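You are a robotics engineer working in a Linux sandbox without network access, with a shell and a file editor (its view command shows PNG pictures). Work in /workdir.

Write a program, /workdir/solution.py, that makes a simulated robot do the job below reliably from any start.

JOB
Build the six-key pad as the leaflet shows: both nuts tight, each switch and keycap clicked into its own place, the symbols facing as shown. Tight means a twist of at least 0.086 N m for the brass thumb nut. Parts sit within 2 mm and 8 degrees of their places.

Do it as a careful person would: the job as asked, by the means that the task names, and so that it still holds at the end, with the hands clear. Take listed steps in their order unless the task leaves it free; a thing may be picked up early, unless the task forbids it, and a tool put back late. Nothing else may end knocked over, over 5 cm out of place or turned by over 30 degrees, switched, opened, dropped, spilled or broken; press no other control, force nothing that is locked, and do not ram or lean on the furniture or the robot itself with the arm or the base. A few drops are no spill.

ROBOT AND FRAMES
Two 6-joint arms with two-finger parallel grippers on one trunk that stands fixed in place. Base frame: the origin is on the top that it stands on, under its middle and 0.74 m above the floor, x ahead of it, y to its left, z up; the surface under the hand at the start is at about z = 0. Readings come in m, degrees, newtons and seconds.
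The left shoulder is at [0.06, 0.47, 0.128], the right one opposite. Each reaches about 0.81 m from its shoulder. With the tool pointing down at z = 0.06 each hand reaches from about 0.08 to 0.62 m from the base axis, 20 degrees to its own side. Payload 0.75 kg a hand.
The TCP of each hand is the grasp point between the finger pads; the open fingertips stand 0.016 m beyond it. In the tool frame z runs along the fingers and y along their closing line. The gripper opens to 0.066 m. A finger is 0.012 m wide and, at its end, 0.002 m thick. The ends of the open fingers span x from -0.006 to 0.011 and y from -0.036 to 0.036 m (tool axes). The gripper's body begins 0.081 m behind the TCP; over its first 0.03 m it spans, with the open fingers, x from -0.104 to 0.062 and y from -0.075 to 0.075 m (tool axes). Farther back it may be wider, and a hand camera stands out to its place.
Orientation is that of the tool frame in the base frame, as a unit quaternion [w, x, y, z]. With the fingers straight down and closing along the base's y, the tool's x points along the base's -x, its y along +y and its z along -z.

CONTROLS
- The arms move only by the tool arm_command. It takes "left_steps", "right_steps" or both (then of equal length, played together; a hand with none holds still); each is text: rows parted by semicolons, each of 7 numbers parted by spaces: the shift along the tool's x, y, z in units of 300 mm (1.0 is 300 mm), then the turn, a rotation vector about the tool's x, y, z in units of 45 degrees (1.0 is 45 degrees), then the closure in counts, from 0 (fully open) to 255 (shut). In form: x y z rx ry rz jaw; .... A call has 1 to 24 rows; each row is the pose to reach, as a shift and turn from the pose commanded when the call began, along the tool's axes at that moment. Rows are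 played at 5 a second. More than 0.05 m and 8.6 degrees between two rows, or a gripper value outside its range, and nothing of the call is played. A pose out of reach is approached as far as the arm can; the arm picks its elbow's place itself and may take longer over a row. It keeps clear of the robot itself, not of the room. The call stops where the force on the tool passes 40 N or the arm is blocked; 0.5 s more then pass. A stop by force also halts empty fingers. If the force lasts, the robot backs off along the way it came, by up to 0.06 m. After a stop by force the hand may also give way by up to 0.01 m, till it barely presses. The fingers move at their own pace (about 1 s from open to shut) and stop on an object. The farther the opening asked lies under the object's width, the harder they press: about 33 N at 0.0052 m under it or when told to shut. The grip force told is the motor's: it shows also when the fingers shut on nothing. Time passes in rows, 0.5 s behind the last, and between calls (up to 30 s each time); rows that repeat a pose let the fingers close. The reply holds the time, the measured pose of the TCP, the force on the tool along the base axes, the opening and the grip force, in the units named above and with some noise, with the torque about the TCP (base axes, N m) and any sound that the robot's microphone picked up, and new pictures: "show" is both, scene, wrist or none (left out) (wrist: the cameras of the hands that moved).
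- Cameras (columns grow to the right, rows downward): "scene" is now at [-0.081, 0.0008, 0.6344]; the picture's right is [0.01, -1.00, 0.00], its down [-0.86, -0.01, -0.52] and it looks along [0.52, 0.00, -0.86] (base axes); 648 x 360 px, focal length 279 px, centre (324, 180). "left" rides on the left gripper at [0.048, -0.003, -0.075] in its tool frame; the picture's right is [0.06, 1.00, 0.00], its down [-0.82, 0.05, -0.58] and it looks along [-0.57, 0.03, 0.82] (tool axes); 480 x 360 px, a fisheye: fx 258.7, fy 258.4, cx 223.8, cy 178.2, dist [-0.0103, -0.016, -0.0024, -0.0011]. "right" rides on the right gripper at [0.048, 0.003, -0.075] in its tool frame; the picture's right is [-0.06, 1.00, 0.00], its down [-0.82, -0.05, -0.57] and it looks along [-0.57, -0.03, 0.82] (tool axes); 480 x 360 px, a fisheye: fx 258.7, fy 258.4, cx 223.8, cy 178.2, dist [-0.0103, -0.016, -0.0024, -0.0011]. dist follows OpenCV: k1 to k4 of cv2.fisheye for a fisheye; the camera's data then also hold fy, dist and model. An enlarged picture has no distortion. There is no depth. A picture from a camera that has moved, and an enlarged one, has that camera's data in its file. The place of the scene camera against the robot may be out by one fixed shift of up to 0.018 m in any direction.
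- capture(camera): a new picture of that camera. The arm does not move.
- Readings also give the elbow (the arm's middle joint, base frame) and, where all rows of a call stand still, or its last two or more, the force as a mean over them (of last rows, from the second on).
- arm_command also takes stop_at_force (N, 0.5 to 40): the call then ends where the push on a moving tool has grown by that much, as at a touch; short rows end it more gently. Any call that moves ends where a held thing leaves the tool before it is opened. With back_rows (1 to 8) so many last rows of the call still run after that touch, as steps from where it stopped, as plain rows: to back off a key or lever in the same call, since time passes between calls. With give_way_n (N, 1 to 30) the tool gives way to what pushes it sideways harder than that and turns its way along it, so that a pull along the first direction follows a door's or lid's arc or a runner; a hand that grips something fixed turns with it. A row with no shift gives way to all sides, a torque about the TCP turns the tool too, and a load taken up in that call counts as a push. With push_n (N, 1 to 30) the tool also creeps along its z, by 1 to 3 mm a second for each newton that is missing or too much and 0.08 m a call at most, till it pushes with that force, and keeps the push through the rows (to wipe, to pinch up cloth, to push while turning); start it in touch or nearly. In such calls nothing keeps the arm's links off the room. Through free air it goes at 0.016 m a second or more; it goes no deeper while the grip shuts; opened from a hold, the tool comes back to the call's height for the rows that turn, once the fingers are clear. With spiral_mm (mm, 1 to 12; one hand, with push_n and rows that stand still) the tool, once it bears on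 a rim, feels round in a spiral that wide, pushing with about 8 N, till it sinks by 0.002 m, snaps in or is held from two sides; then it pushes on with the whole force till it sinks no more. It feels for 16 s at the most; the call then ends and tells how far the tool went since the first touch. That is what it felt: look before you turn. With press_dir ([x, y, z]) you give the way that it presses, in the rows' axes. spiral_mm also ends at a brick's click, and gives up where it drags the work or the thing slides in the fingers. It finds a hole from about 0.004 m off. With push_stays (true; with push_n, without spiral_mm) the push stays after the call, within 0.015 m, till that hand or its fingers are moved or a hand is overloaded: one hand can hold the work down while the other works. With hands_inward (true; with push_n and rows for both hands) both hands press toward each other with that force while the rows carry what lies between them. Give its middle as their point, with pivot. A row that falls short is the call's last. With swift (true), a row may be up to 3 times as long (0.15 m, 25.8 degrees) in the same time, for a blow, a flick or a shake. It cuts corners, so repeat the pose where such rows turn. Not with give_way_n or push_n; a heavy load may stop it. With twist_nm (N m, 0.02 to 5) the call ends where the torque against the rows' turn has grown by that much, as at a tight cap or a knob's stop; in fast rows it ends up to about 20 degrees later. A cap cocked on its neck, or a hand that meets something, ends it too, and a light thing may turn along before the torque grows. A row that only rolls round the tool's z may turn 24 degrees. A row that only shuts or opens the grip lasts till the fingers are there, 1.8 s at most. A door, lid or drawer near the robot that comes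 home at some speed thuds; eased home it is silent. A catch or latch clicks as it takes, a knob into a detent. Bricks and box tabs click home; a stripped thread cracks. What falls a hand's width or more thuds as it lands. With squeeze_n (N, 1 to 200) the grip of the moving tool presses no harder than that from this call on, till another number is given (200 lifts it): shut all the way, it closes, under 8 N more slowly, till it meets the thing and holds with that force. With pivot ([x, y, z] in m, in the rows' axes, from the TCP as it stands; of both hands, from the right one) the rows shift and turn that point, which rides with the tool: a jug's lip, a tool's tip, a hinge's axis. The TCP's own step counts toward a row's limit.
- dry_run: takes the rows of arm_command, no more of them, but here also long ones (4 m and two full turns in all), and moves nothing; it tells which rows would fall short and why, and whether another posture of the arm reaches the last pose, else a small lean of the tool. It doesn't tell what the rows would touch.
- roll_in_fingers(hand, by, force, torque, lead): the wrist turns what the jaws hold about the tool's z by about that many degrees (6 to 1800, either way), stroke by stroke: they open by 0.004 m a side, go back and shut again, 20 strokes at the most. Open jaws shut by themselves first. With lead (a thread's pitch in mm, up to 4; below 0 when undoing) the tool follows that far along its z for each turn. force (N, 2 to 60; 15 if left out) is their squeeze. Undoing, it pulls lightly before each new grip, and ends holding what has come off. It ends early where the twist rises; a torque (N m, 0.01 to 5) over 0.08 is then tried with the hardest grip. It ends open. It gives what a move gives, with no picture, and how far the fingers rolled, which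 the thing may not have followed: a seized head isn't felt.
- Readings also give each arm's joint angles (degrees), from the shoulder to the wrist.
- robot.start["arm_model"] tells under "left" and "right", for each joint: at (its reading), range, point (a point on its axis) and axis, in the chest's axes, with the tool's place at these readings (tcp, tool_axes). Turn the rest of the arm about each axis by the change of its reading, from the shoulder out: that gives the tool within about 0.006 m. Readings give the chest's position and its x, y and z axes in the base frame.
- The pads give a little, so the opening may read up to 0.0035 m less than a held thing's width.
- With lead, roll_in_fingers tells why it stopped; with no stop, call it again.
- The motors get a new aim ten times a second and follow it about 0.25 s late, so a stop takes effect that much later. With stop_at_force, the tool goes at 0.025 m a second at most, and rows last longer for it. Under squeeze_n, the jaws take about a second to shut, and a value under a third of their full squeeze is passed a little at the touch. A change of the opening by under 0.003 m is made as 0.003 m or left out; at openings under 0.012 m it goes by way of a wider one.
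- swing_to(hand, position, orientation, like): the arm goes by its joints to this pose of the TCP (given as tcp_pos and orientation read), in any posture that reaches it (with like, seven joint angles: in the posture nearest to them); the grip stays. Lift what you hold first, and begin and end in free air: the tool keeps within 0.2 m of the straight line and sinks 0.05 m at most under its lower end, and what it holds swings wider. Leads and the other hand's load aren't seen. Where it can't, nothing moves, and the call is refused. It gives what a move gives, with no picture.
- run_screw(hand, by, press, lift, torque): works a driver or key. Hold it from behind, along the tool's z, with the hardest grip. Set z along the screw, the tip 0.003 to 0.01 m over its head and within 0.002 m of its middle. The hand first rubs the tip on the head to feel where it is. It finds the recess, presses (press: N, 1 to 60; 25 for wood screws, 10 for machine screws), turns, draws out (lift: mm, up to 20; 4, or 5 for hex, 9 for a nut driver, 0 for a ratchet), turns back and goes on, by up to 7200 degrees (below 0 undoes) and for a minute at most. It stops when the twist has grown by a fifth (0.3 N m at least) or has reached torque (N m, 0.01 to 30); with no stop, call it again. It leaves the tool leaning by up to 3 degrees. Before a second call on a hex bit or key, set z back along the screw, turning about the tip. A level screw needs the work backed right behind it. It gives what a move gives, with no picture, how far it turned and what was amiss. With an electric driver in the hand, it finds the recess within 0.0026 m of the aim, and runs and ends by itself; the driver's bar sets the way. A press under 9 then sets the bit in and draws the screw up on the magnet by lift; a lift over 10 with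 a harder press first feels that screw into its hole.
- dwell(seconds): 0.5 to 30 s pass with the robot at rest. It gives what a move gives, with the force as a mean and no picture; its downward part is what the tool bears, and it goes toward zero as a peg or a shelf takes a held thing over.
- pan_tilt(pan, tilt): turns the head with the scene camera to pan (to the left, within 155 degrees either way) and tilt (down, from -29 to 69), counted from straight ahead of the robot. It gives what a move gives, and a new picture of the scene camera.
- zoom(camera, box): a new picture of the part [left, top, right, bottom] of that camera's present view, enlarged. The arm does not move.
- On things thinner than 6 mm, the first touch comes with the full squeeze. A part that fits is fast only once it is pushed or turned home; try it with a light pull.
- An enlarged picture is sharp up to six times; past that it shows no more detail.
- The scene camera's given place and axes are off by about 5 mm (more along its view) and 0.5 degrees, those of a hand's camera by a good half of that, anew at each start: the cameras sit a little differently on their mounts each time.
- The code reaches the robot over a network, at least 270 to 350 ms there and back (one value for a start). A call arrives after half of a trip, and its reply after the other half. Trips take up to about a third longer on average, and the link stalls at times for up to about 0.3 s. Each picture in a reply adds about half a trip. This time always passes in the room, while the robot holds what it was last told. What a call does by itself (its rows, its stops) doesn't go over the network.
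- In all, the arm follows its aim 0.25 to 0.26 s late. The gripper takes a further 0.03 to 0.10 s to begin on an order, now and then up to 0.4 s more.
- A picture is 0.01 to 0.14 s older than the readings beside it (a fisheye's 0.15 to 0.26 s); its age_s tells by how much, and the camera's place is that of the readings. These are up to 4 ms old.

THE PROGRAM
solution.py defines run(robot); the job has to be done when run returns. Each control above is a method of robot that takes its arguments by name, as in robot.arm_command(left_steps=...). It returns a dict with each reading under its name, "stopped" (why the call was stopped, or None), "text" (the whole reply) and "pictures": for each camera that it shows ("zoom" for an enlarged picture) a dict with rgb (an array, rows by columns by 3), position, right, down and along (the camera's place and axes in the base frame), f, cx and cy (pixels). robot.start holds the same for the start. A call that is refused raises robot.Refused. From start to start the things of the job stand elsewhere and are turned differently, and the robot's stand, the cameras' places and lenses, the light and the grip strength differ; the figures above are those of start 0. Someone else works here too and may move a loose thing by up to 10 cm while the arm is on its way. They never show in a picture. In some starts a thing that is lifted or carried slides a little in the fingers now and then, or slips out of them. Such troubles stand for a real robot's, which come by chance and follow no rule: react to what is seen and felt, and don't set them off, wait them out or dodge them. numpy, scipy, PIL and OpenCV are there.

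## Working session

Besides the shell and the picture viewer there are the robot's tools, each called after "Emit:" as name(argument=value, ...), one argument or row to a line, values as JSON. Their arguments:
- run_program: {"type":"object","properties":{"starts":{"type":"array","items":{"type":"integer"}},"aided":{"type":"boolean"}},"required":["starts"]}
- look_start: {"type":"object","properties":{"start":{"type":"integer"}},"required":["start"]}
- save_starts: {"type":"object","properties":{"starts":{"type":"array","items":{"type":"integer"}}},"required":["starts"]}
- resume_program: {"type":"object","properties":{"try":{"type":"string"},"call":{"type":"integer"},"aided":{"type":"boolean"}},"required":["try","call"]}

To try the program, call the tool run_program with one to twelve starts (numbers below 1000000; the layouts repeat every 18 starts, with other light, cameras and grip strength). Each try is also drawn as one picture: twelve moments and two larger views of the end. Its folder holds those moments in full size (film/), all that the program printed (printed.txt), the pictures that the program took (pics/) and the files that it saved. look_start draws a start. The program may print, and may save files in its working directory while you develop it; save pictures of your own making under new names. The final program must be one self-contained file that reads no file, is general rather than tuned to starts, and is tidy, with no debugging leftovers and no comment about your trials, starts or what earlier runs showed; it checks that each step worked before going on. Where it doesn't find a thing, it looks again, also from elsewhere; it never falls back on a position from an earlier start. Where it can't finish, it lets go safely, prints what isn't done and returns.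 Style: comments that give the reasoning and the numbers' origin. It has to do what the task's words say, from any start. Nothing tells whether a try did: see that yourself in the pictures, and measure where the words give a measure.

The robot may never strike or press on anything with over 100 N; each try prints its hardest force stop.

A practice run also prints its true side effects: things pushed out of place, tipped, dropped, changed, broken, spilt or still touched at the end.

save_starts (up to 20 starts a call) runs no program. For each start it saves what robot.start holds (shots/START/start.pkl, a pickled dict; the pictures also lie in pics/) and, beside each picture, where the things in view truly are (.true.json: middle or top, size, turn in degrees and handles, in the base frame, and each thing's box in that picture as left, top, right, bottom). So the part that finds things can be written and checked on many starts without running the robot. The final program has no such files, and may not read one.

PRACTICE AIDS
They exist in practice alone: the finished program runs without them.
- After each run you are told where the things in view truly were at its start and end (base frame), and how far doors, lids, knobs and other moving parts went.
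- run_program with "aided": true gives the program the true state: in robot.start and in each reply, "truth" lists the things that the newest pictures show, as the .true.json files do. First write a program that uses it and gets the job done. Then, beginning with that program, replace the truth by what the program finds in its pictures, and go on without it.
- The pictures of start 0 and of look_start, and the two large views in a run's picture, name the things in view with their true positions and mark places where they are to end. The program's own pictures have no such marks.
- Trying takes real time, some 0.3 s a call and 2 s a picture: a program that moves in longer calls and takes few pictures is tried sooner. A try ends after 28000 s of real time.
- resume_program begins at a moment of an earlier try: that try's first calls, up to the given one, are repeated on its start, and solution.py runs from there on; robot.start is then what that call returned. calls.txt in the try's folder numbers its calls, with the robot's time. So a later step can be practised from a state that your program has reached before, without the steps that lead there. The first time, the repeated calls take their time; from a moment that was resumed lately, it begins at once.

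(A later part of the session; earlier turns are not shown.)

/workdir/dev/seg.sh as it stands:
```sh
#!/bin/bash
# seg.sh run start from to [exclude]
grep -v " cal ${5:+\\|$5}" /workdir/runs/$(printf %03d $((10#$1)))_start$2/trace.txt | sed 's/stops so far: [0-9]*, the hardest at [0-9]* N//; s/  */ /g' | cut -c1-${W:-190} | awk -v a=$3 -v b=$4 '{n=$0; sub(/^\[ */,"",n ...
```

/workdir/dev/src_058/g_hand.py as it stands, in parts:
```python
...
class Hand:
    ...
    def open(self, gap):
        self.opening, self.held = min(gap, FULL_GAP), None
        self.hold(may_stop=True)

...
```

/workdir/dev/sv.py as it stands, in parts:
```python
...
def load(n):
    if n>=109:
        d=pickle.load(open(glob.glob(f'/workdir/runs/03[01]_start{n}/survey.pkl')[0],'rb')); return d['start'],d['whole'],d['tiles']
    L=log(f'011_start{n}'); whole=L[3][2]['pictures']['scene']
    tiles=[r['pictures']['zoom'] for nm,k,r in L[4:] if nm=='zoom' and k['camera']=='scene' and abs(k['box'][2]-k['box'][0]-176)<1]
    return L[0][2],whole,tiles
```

View /tmp/m.png

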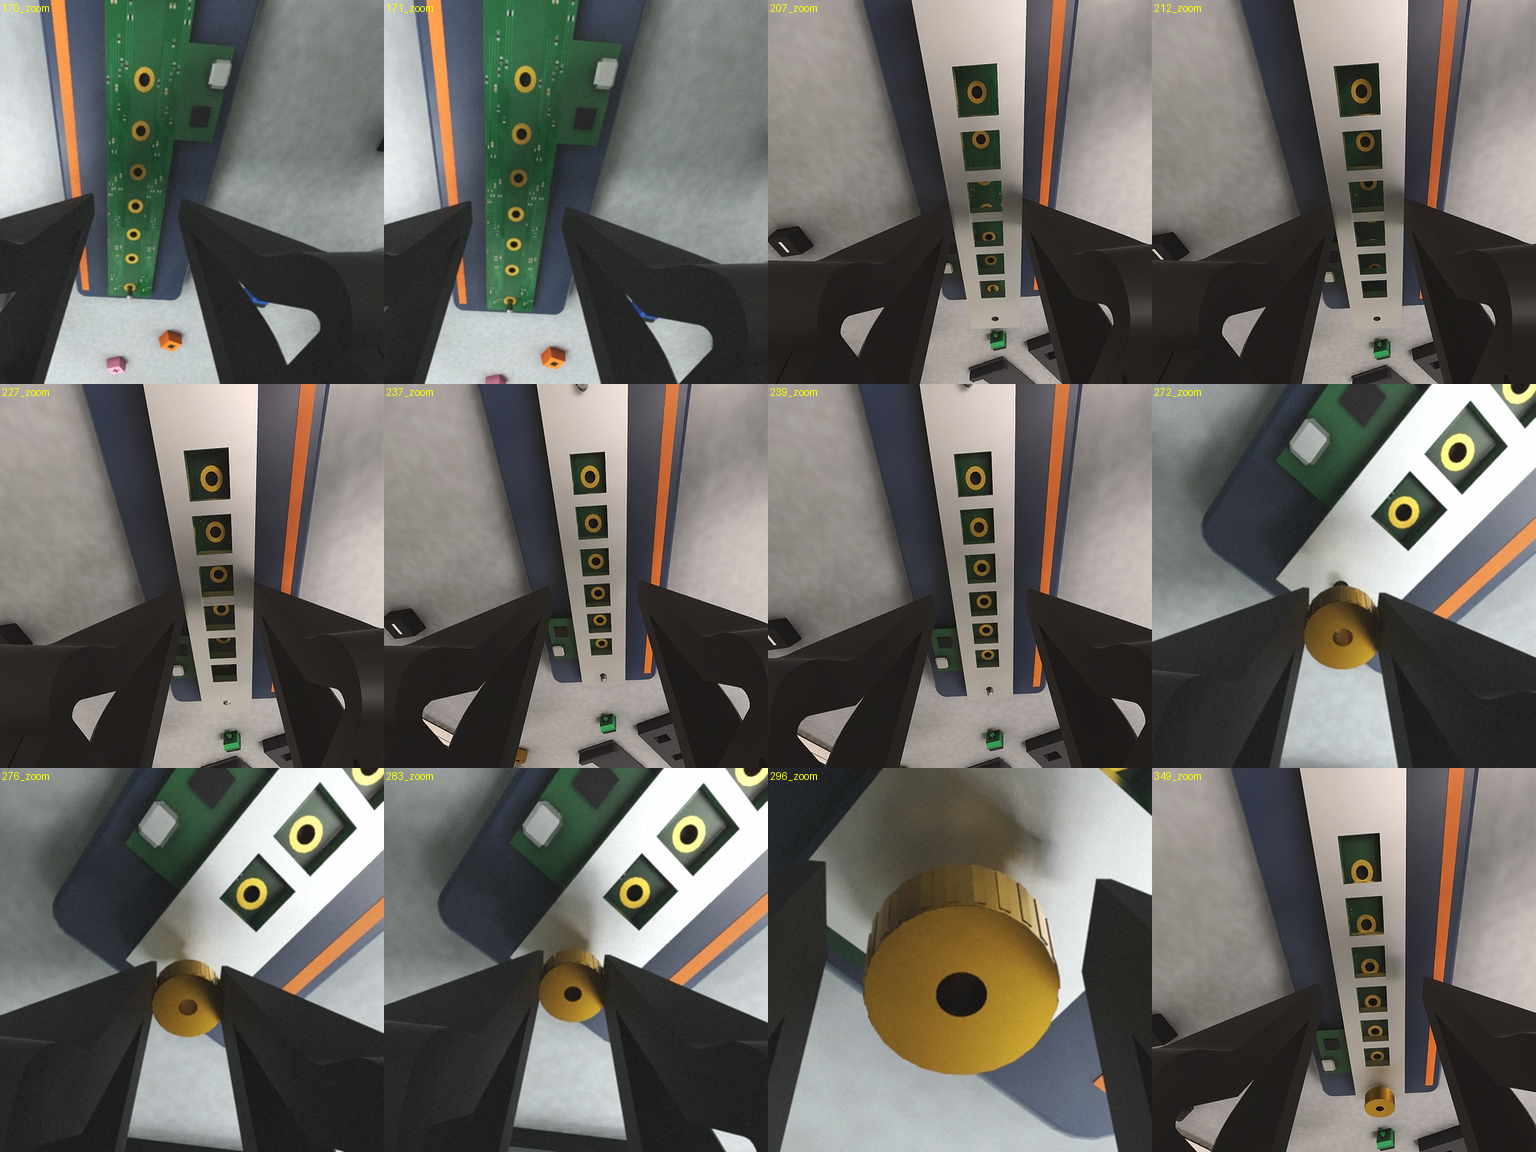

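```bash
cd /workdir && sed -n 236,275p runs/059_start319/calls.txt; cat dev/stub_trial.py; sed -n 60,200p dev/trial.py; cat dev/e9.py | sed -n 1,60p
```

```text
236 374.0 s dwell
237 374.4 s zoom
238 375.2 s zoom
239 377.4 s arm_command
240 378.7 s dwell
241 379.1 s zoom
242 379.9 s zoom
243 381.7 s arm_command
244 383.1 s dwell
245 384.5 s arm_command
246 386.0 s arm_command
247 387.3 s dwell
248 387.7 s zoom
249 388.4 s zoom
250 390.8 s arm_command
251 392.8 s arm_command
252 394.9 s arm_command
253 396.9 s arm_command
254 399.4 s arm_command
255 400.4 s arm_command
256 401.7 s arm_command
257 404.1 s arm_command
258 406.4 s arm_command
259 407.7 s dwell
260 408.1 s zoom
261 409.2 s zoom
262 410.9 s arm_command
263 412.3 s arm_command
264 414.8 s arm_command
265 417.3 s arm_command
266 419.7 s arm_command
267 420.8 s arm_command
268 422.0 s arm_command
269 424.5 s arm_command
270 426.7 s arm_command
271 428.1 s dwell
272 428.4 s zoom
273 429.6 s zoom
274 431.2 s arm_command
275 432.6 s dwell
import sys
sys.path.insert(0,'/workdir/dev')
def run(robot):
    import trial
    trial.main(robot,limit=4600,most=20)
    pickle.dump((S['n'],p,shape,[(g,re) for g,re,_ in stages[:2]],screen,r),open('ov/%03d.pkl'%S['pic'],'wb'))
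def pieces_before(v,room,pieces,tumbled,changed):
    if not tumbled: return
    os.makedirs('ov',exist_ok=True); k='ov/sv%d'%S['n']; cv2.imwrite(k+'.png',v.rgb[...,::-1])
    if changed is not None: cv2.imwrite(k+'_ch.png',(changed*255).astype(np.uint8))
    p=copy.copy(v); p.rgb=p.smooth=None; p.poses=None
    pickle.dump((p,[(t.pose,t.mounted,t.bad_leads) for t in [room.leaflet,room.tray,*room.stands,room.base,*room.parts]],S.get('now')),open(k+'.pkl','wb'))
def pieces_done(r,v,room,pieces,tumbled,changed):
    if tumbled:
        for p in pieces: L('LEAD','changed' if changed is not None else 'edges',p.name,None if p.pose is None else (apply(p.pose,p.middle)*1e3).round(0),None if p.pose is None else round(tilt(p.pose)),'true',[(t['centre'],t['tilt']) for t in S['truth'].values() if p.name.split()[0] in t['name'] and p.name.split()[-1][-3:] in t['name'] or 'nut' in p.name and 'nut' in t['name']])
def frc(h): r=S['last']; return 'F%s Tz%.2f gap%.1f'%(r[h.side+'_wrist_force'],r[h.side+'_wrist_torque'][2],h.gap)
def off(part,pad): seat=pad@part.seat; return '%s aside %.2f h %.2f'%(show(inverse(seat)@part.like(part.pose,seat)),*(x*1e3 for x in part.standing(pad)))
def true(p): return [(t['name'][-5:],t['centre'],t['yaw'],t['tilt']) for t in S.get('now',[]) if t['name'] in('keypad base','keypad circuit board','switch plate')]
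def keep(key): return lambda h,*a,**k: S.__setitem__(key,{'T':a[0].pose if a and hasattr(a[0],'shape') else None,'G':h.grasp,'B':h.room.base.pose})
def col(p):
    if not isinstance(p,Piece): return ''
    pic=S['lastpic']; med=np.median(pic.smooth.reshape(-1,3)[::7],axis=0)+1
    c=colour_seen(pic,np.broadcast_to(med,pic.smooth.shape),p,p.pose); return 'colour %s med %s misfit %.1f'%(c.round(0),med.round(0),colour_misfit(c,p.colour))
class Enough(BaseException): pass
def number(): return int(os.getcwd().rstrip('/').split('start')[-1].split('/')[0]) if 'start' in os.getcwd() else -1
def install():
    patch('best_fit',fit_done)
    patch('sight_loose',lambda r,h,p,re:L('loose',S['fit'],show(inverse(S['a']['T'])@p.pose),'at',p.pose[:3,3]*1e3,'tilt %.0f'%tilt(p.pose),col(p),S.pop('sym','')),keep('a'))
    patch('sight_held',lambda r,h,*a:L('held',S['fit'],show(inverse(S['b']['G'])@h.grasp),'gap %.1f'%h.gap,S.pop('sym','')),keep('b'))
    patch('sight_pad',lambda r,h,p:L('pad',S['fit'],show(inverse(S['c']['B']@p.seat)@r@p.seat)),keep('c'))
    patch('sight_layers',lambda r,h:L('LAYERS',S['fit'],show(inverse(h.room.base.pose)@r@h.room.base.pose)[[0,1,5]]))
    patch('believable',lambda r,h,pic,p,sc,f:(S.pop('sym',''),r or f.share<FAIR or L('UNBELIEVABLE','%.2f/%d'%(f.share,f.count),f.pose[:3,3]*1e3,'tilt %.0f'%tilt(f.pose),'clear %.1f'%(h.room.clearance(apply(f.pose,[p.middle]),p)[0]*1e3))))
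    patch('find_again',lambda r,v,room,t:t is room.base and r is not None or L('again',t.name,None if r is None else show(inverse(t.pose)@r).round(0)))
    patch('find_pieces',pieces_done,pieces_before)
    patch('sight_both',lambda r,h:L('both',off(h.held,r),frc(h)))
    patch('sight_seated',lambda r,h,p:L('seated',p.name,S['fit'],off(p,r),true(p) if isinstance(p,Board) else ''))
    patch('symbol_match',lambda r,*a:S.setdefault('sym',[]).append(round(float(r),2)))
    patch('choose_grasp',lambda g,H,p:L('grasp',None if g is None else '%s %s %.1f open %.0f %s'%(g.hand.side,g.purpose,g.cost,g.opening,g.tool[:3,3]*1e3),'dry %d'%S.pop('dry') if 'dry' in S else ''))
    patch('choose_spot',lambda T,H,h,rest:L('spot',T[:3,3]*1e3,rest))
    patch('close_on',lambda r,h,*a:L('closed',frc(h)))
    patch('free_roll',lambda r,*a:L('roll range',r))
    patch('stroke',lambda r,h,d,s:L('stroke',round(d),s,r,'spin %.0f'%h.spin,frc(h)))
    patch('wring',lambda r,h:L('WRING',r,'turned %.0f'%(h.spin-S['spin']),frc(h)),lambda h:S.__setitem__('spin',h.spin))
    patch('click_home',lambda r,h:L('click',h.held.fast,frc(h)))
    patch('calibrate',lambda r,s:L('cal',len(s),r[-1].round(1),'max',r.max().round(1),[c.chain.offsets for c in {s[-1].camera} if hasattr(c,'chain')]))
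    method(Hand,'settle',lambda r,h,g,*a,**k:L('settle',show(inverse(g)@h.pose)))
    method(Hand,'press',lambda r,h,g,*a,**k:L('press',a,frc(h),((h.pose[:3,3]-g[:3,3])*1e3)))
    method(Hand,'travel',lambda r,h,g,*a,**k:L('travel',h.side,g[:3,3]*1e3,h.q.round(0)))
    method(Hand,'find_fingers',lambda r,h:L('fingers',h.camera[:3,3]*1e3))
    method(Job,'advance',None,lambda j,p:L('=====',p.name,'cpu %.0f'%time.process_time()))
    method(Job,'survey',lambda r,j,**k:L('survey missing',[t.name for t in [j.room.base,j.room.tray,*j.room.stands,*j.room.parts] if t.pose is None],'base',None if j.room.base.pose is None else show(j.room.base.pose)))
    method(Job,'free_hands',None,lambda j:L('free hands'))
    method(Job,'hunt',None,lambda j,t:L('hunt',t.name))
    patch('tamp',lambda r,h,c:L('TAMP',c.fast))
    method(Job,'__init__',lambda r,j,robot:S.__setitem__('job',j))
    def say(*a): S['troubles']=S.get('troubles',0)+1; L('PRINT',*a); builtins.print('%.0fs'%S['t'],*[str(x)[:150] for x in a])
    k_job.print=say
def main(robot,body=None,limit=1e9,most=99):
    S.update(limit=limit,most=most)
    global F; F=open('trace.txt','w'); install(); t0=time.time(); R=Spy(robot)
    try: (body or k_job.run)(R)
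    except Enough: L('ENOUGH'); print('stopped early; mounted',sum(p.mounted for p in S['job'].room.parts))
    except Exception: L(traceback.format_exc()); print(traceback.format_exc()[-600:])
    S.update(limit=1e9,most=99); t=robot.capture(camera='scene').get('truth'); pickle.dump(t if isinstance(t,list) or t is None else t['things'],open('truth_end.pkl','wb'))
    print('sim %.0f s, real %.0f s, cpu %.0f s, calls %d'%(S['t'],time.time()-t0,time.process_time(),S['n']))
"""stress: repeated descents of the plate over the studs; logs the PCB's jumps"""
from trial import *
import e8
def pcb(hand,pad):
    pic=S['lastpic']; room=hand.room; board=room.parts[0]; under=pad@board.seat
    screen=hand.screen(under[:3,3],.1,room.base,board)
    f=search_closely(pic,board.shape,[under@turn('z',a) for a in (-.6,0,.6)],3*MM,.45*MM,near(np.array([2,2,.3])*MM,(.1,.2,2)),screen,4)
    v=show(inverse(under)@f.pose); return np.array([v[0],v[1]-75*v[5]*DEG,v[1]+75*v[5]*DEG])
def stress(hand,n,seed,styles=(1.0,),wide=1.2):
    rng=np.random.default_rng(seed); part=hand.held; out=open('stress.txt','w')
    pad=j_skills.sight_both(hand); before=pcb(hand,pad)
    for i in range(n):
        d=rng.uniform(-wide,wide,2); step=styles[i%len(styles)]
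        over=lambda h: shift(z=h)@pad@part.seat@shift(*d*MM)@inverse(hand.grasp)
        hand.anchor(); hand.glide(over(part.entry+2.5*MM),4*MM)
        hand.settle(over(part.entry+1.2*MM),.5*MM,.6*MM,apply(hand.grasp,part.marks),tries=3); hand.rest()
        start=show(inverse(pad@part.seat)@hand.pose@hand.grasp); g0=hand.grasp; pad0=pad
        hand.glide(over(part.landing),step*MM,may_stop=True); hand.rest(); f=hand.push
        aim=show(inverse(pad@part.seat)@hand.pose@hand.grasp)
        pad=j_skills.sight_both(hand); now=pcb(hand,pad)
        print(i,'step',step,'start',start[[0,1,5]],'end',aim[[0,1,2,5]],'landed',show(inverse(pad@part.seat)@part.pose)[[0,1,2,5]],'slip',show(inverse(g0)@hand.grasp)[[2,4]],'base',show(inverse(pad0)@pad)[[0,1,5]],'F',f,'pcb',now,'jump',now-before,file=out,flush=True)
        before=now
        if abs(now[1:]).max()>2.1: print('trapped at',i); break
        hand.glide(shift(z=part.entry+1.5*MM-part.standing(pad)[1])@hand.pose,2*MM,may_stop=True)
        if abs(to_vector(inverse(g0)@hand.grasp)[4])>1.5*DEG: pad=j_skills.sight_both(hand)
def resumed(robot):
    job=e8.setup(robot); room=job.room; board,plate=room.parts[:2]; plate.mounted=False
    h=job.hands[1]; h.held=plate; h.opening=0; h.grasp=inverse(h.pose)@shift(z=plate.entry+1.7*MM)@room.base.pose@plate.seat
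    job.hands[0].adrift=True
    stress(h,60,1)
def start(robot):
    job=e8.setup(robot); room=job.room; board,plate=room.parts[:2]; plate.mounted=False
    h=job.hands[1]; h.held=plate; h.opening=0; h.grasp=inverse(h.pose)@shift(z=plate.entry+1.7*MM)@room.base.pose@plate.seat
    job.hands[0].adrift=True
    return job,h,plate
def slow(robot):
    job,hand,part=start(robot); pad=j_skills.sight_both(hand); print(pcb(hand,pad))
    over=lambda h: shift(z=h)@pad@part.seat@inverse(hand.grasp)
    hand.anchor(); hand.glide(over(part.entry+2.5*MM),4*MM)
    hand.settle(over(part.entry+1.2*MM),.4*MM,.6*MM,apply(hand.grasp,part.marks),tries=6)
    for z in np.arange(part.entry+.5*MM,3*MM,-.6*MM):
        hand.glide(over(z),MM); pad=j_skills.sight_both(hand)
        print('%.1f'%(z*1e3),show(inverse(pad@part.seat)@part.pose),'pad',show(pad)[[0,1,5]],'pcb',pcb(hand,pad),hand.push)
def entries(hand,offsets,step=1.,deep=5.):
    part=hand.held; pad=j_skills.sight_both(hand); before=pcb(hand,pad); print(before); out=open('stress.txt','a')
    for i,d in enumerate(offsets):
        over=lambda h: shift(z=h)@pad@part.seat@shift(*np.multiply(d,MM))@inverse(hand.grasp)
        hand.anchor(); hand.glide(over(part.entry+2.5*MM),4*MM); pad=j_skills.sight_both(hand); mid=pcb(hand,pad)
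        hand.settle(over(part.entry+1.2*MM),.25*MM,.6*MM,apply(hand.grasp,part.marks),tries=10); hand.rest()
        start=show(inverse(pad@part.seat)@hand.pose@hand.grasp); g0=hand.grasp; pad0=pad
        hand.glide(over(part.entry-deep*MM),step*MM,may_stop=True); hand.rest(); f=hand.push
        pad=j_skills.sight_both(hand); now=pcb(hand,pad)
        print(i,d,'step',step,'start',start[[0,1,5]],'landed',show(inverse(pad@part.seat)@part.pose)[[0,1,2,5]],'slip',show(inverse(g0)@hand.grasp)[[2,4]],'base',show(inverse(pad0)@pad)[[0,1]],'pcb',now,'up',(mid-before)[1:],'jump',(now-mid)[1:],file=out,flush=True)
        before=now
        if abs(now[1:]).max()>2.1: print('trapped at',i); return False
        hand.glide(shift(z=part.entry+1.5*MM-part.standing(pad)[1])@hand.pose,2*MM,may_stop=True)
    return True
def ladder(robot):
    job,hand,part=start(robot)
    entries(hand,[(0,0)]*3+[(r*x,r*y) for r in (.3,.6,.9,1.2) for x,y in ((0,-1),(1,0),(-1,0),(0,1))])
```

```bash
cd /workdir && python - <<'E'
import pickle
t=pickle.load(open('runs/058_start262/truth_built.pkl','rb'))
for x in t[:5]: print(x)
E
for s in 260 261 263 264 265; do grep -m1 -n "===== left thumb nut" runs/058_start$s/trace.txt; done; W=170 dev/seg.sh 58 265 205 330 "dwell" | head -70
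```

```text
{'name': 'keypad base', 'centre': [0.304, 0.097, 0.016], 'size': [0.19, 0.084, 0.031], 'yaw': -91.0, 'tilt': 0, 'foot_top_z': [0.0, 0.031]}
{'name': 'keypad circuit board', 'centre': [0.313, 0.098, 0.021], 'size': [0.17, 0.05, 0.005], 'yaw': -91.0, 'tilt': 0, 'foot_top_z': [0.019, 0.024]}
{'name': 'switch plate', 'centre': [0.304, 0.098, 0.023], 'size': [0.17, 0.032, 0.005], 'yaw': -91.0, 'tilt': 0, 'foot_top_z': [0.021, 0.026]}
{'name': 'brass thumb nut', 'centre': [0.303, 0.022, 0.032], 'size': [0.018, 0.018, 0.012], 'yaw': 179.0, 'tilt': 0, 'foot_top_z': [0.026, 0.038]}
{'name': 'brass thumb nut', 'centre': [0.306, 0.172, 0.032], 'size': [0.018, 0.018, 0.012], 'yaw': 80.0, 'tilt': 0, 'foot_top_z': [0.026, 0.038]}
122:[ 235  337.9] ===== left thumb nut cpu 45
120:[ 226  330.2] ===== left thumb nut cpu 41
114:[ 228  317.2] ===== left thumb nut cpu 39
140:[ 258  381.1] ===== left thumb nut cpu 48
120:[ 228  336.4] ===== left thumb nut cpu 42
[ 210 322.9] settle [-0.53 -0.15 0.72 -0.01 -0.2 0.14]
[ 211 324.3] press (2, 5, 5) F[0.9, 4.4, 10.2] Tz0.00 gap31.7 [ 0.29 0.29 -0.31]
[ 216 329.7] pad ov21 0.94/244 [-0.03 0.18 -0.04 -0.01 0. -0.09]
[ 217 329.7] seated switch plate ov22 0.98/372 [-0.14 0.08 -0.13 0.01 0.02 -0.03] aside 0.19 h -0.11 [(' base', [0.183, 0.006, 0.016], -120.0, 0), ('board', [0.19, 0.001,
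[ 218 336.4] travel right [ 300. -451.1 190. ] [ 5. -21. 116. -1. 86. 7.]
[ 228 336.4] again tray [-0. 0. 0. 0. 0. 0.]
[ 228 336.4] again stand [-0. -0. 0. 0. 0. 0.]
[ 228 336.4] again stand [-0. -0. 0. 0. 0. -0.]
[ 228 336.4] survey missing [] base [ 187.9 6.26 0. -0. -0. -119.33]
[ 228 336.4] ===== left thumb nut cpu 42
[ 228 336.4] grasp left seat 0.0 open 30 [0. 3.4 4. ] 
[ 230 351.4] travel left [394.59 156.27 33.95] [ 44. 26. 88. 0. 66. -32.]
[ 232 352.8] loose ov23 0.86/217 [ 0.78 0.72 -0.41 -0.04 -0.22 0.44] at [395.89 153.86 -0.46] tilt 0 colour [75. 55. 28.] med [93. 95. 88.] misfit 0.6 
[ 232 352.8] grasp left seat 0.0 open 30 [0. 3.4 4. ] 
[ 235 358.6] loose ov24 0.87/267 [-0.12 -0.19 0.27 -0.23 -0.07 -0.29] at [395.83 153.65 -0.19] tilt 0 colour [92. 71. 36.] med [77. 74. 69.] misfit 1.0 
[ 239 364.5] settle [-0.16 0.27 -0.09 -0.06 -0.08 -0.1 ]
[ 240 365.8] closed F[2.1, 0.1, 5.6] Tz0.01 gap16.6
[ 243 368.8] held ov25 0.94/236 [-0.14 0.26 0.23 0.23 0.12 -0.45] gap 16.6 
[ 243 368.8] roll range (-165, 165, np.float64(-9.245601584557761))
[ 245 378.9] travel left [224.88 68.5 46.75] [ 68. 20. 96. 0. 66. 165.]
[ 247 380.2] held ov26 0.92/234 [-0.01 0.02 -0.02 0.18 0.09 -0.21] gap 16.6 
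[ 248 380.2] pad ov27 0.99/360 [-0.18 0.02 0.57 -0.05 0.03 -0.08]
[ 248 380.2] both [-1.7 -0.97 17.69 0.2 0.05 -0.38] aside 2.00 h 17.71 F[1.2, 0.2, 1.6] Tz-0.01 gap16.6
[ 251 384.8] held ov28 0.92/235 [ 0.03 0.05 0.16 -0.05 -0.02 0. ] gap 16.6 
[ 252 384.8] pad ov29 1.00/337 [ 0.22 0.25 0.38 -0.04 0.02 0.06]
[ 252 384.8] both [ 0.31 -0.04 10.77 0.12 -0.24 -0.21] aside 0.33 h 10.81 F[0.2, -1.8, 1.7] Tz-0.03 gap16.6
[ 258 393.8] settle [ 0.11 -0.42 -0.22 0.07 0.04 -0.05]
[ 260 397.0] press (3, 6, 6) F[1.7, -1.7, 11.1] Tz-0.02 gap15.6 [ 0.22 0.24 -0.2 ]
[ 262 398.3] held ov30 0.92/214 [-0.08 -0.2 -0.13 0.06 0.08 0.38] gap 15.6 
[ 263 398.3] pad ov31 1.00/351 [-0.64 -0.01 0.09 -0.03 0.02 -0.16]
[ 263 398.3] both [0.12 0.06 3.76 0.17 0.01 0.23] aside 0.16 h 3.78 F[0.7, -1.9, 10.9] Tz0.01 gap15.6
[ 263 398.3] roll range (-165, 165, np.float64(-164.7999843322056))
[ 264 401.6] press (6, 12, 12) F[0.8, -2.1, 14.6] Tz0.02 gap15.6 [ 0.03 0.02 -0.07]
[ 267 409.4] stroke 330 15 False spin 164 F[1.0, -2.3, 12.1] Tz0.06 gap15.6
[ 273 418.0] pad ov32 0.99/360 [ 0.17 0.08 0.21 -0.03 0.02 -0.02]
[ 274 418.0] seated left thumb nut ov33 0.83/269 [ 0.12 -0.03 3.12 0.27 -0.13 -0.36] aside 0.16 h 3.16 
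[ 274 418.0] settle [-0.26 -0.07 0.31 0.02 -0.37 0. ]
[ 275 421.1] closed F[-0.5, 0.2, -0.8] Tz0.01 gap16.8
[ 276 422.5] press (6, 12, 12) F[-0.2, 0.1, 16.3] Tz-0.03 gap16.8 [ 0.08 0.07 -0.12]
[ 280 431.6] stroke 330 15 False spin 164 F[-0.7, 0.8, 10.0] Tz0.02 gap15.6
[ 286 440.1] pad ov34 1.00/361 [-0.14 -0.04 0.17 -0.04 0.03 -0. ]
[ 287 440.1] seated left thumb nut ov35 0.83/268 [ 0.16 0.04 2.56 0.2 -0.16 0.09] aside 0.17 h 2.59 
[ 293 449.2] settle [-0.18 -0.06 1.15 -0.13 -0.22 -0.04]
[ 294 450.4] closed F[2.3, -5.8, 0.0] Tz-0.03 gap16.8
[ 299 455.9] pad ov36 0.99/371 [ 0.18 0.2 0.33 -0.05 0.02 -0.01]
[ 300 455.9] seated left thumb nut ov37 0.78/250 [ 0.07 -0.06 2.2 0.29 -0.14 0.45] aside 0.15 h 2.23 
[ 302 465.2] travel left [300. 451.3 190. ] [ 5. -22. 117. 1. 86. 5.]
[ 305 472.4] travel right [188.22 6.59 51.8 ] [76. 31. 75. -1. 74. 17.]
[ 307 473.8] pad ov38 0.99/314 [-0.05 0.5 0.41 0. 0.02 -0. ]
[ 308 473.8] LAYERS ov39 0.98/173 [ 0.26 0.05 -0.21]
[ 308 473.8] ===== left thumb nut cpu 54
[ 308 473.8] grasp left seat 0.0 open 30 [-1.7 -2.94 4. ] 
[ 309 482.8] travel right [ 300. -451.1 190. ] [ 5. -21. 116. -1. 86. 7.]
[ 311 488.0] travel left [223.28 74.84 62.11] [68. 19. 94. -0. 67. 9.]
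[ 313 489.3] loose ov40 0.85/216 [ 0.06 -0.14 0.18 -0.44 0.06 0.05] at [224.97 71.8 28.3 ] tilt 0 colour [162. 106. 52.] med [49. 54. 51.] misfit 2.7 
[ 313 489.3] grasp left seat 0.0 open 30 [-1.7 -2.94 4. ] 
[ 314 489.3] pad ov41 1.00/148 [-0.21 -0.78 0.11 0.03 0.02 -0.08]
[ 317 496.0] loose ov42 0.81/266 [ 0.04 0.11 0.11 0.09 -0.09 -0.24] at [225.04 71.71 28.41] tilt 0 colour [107. 102. 56.] med [72. 56. 48.] misfit 2.6 
[ 323 504.4] settle [ 0.3 0.33 0.34 -0.05 0.08 0.07]
[ 324 505.7] closed F[-0.3, 0.9, 1.0] Tz-0.01 gap15.6
[ 324 505.7] roll range (-165, 165, np.float64(-8.499985719429077))
[ 325 507.2] press (6, 12, 12) F[1.1, -1.0, 13.8] Tz0.05 gap15.6 [0.13 0.02 0. ]
[ 327 511.3] stroke 173 15 False spin 164 F[1.0, -1.8, 10.3] Tz-0.01 gap15.6
```

```bash
cd /workdir && md5sum solution.py dev/solution_059.py && wc -l solution.py && ls && ls runs* tries* 2>/dev/null | tail -30; cat dev/ends.py
```

```text
dee748470705e6299957a0fcfd2b8760  solution.py
dee748470705e6299957a0fcfd2b8760  dev/solution_059.py
2495 solution.py
dev
mont.py
pics
runs
shots
solution.py
src
start0
057_start248
057_start249
057_start250
057_start251
057_start252
057_start253
058_start260
058_start261
058_start262
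058_start263
058_start264
058_start265
058_start266
058_start267
058_start268
058_start269
058_start270
058_start271
059_start262
059_start312
059_start313
059_start314
059_start315
059_start316
059_start317
059_start318
059_start319
059_start320
059_start321
059_start322
import cv2,glob,json,sys,os,numpy as np
run=sys.argv[1]; tiles=[]
for d in sorted(glob.glob(f'/workdir/runs/{run}_start*')):
    fs=sorted(glob.glob(d+'/pics/*zoom.png'),key=lambda f:int(os.path.basename(f).split('_')[0]))
    last=cv2.resize(cv2.imread(fs[-1]),(330,330))
    im=cv2.imread(sorted(glob.glob(d+'/film/*'))[-1])
    hsv=cv2.cvtColor(im,cv2.COLOR_BGR2HSV).astype(np.float32); s=hsv[...,1]*(hsv[...,2]>70)*(hsv[...,1]>90); s[:140]=0; s[:,:150]=0; s[:,500:]=0; s[330:]=0
    _,_,_,(u,v)=cv2.minMaxLoc(cv2.GaussianBlur(s,(0,0),14))
    crop=cv2.resize(im[v-50:v+50,u-50:u+50],(330,330),interpolation=cv2.INTER_CUBIC)
    t=np.hstack([crop,last]); cv2.putText(t,d[-3:],(5,22),0,.8,(0,255,255),2); tiles.append(t)
while len(tiles)%3: tiles.append(tiles[0]*0)
cv2.imwrite(f'/tmp/ends_{run}.png',np.vstack([np.hstack(tiles[i:i+3]) for i in range(0,len(tiles),3)]))
```

```bash
cd /workdir && python dev/ends.py 059 && ls -la /tmp/ends_059.png && cat runs/059_start319/printed.txt | tail -20 && sed -n 235,275p runs/059_start319/calls.txt | cut -c1-200
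```

```text
-rw-r--r-- 1 agent agent 3125284 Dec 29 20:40 /tmp/ends_059.png
Giving up: the circuit board is stuck askew on its studs.
Not fitted: left thumb nut, right thumb nut, red switch, yellow switch, blue switch, brown switch, green switch, purple switch, white keycap, teal keycap, grey keycap, orange keycap, black keycap, pink keycap.
235 372.7 s arm_command
236 374.0 s dwell
237 374.4 s zoom
238 375.2 s zoom
239 377.4 s arm_command
240 378.7 s dwell
241 379.1 s zoom
242 379.9 s zoom
243 381.7 s arm_command
244 383.1 s dwell
245 384.5 s arm_command
246 386.0 s arm_command
247 387.3 s dwell
248 387.7 s zoom
249 388.4 s zoom
250 390.8 s arm_command
251 392.8 s arm_command
252 394.9 s arm_command
253 396.9 s arm_command
254 399.4 s arm_command
255 400.4 s arm_command
256 401.7 s arm_command
257 404.1 s arm_command
258 406.4 s arm_command
259 407.7 s dwell
260 408.1 s zoom
261 409.2 s zoom
262 410.9 s arm_command
263 412.3 s arm_command
264 414.8 s arm_command
265 417.3 s arm_command
266 419.7 s arm_command
267 420.8 s arm_command
268 422.0 s arm_command
269 424.5 s arm_command
270 426.7 s arm_command
271 428.1 s dwell
272 428.4 s zoom
273 429.6 s zoom
274 431.2 s arm_command
275 432.6 s dwell
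```

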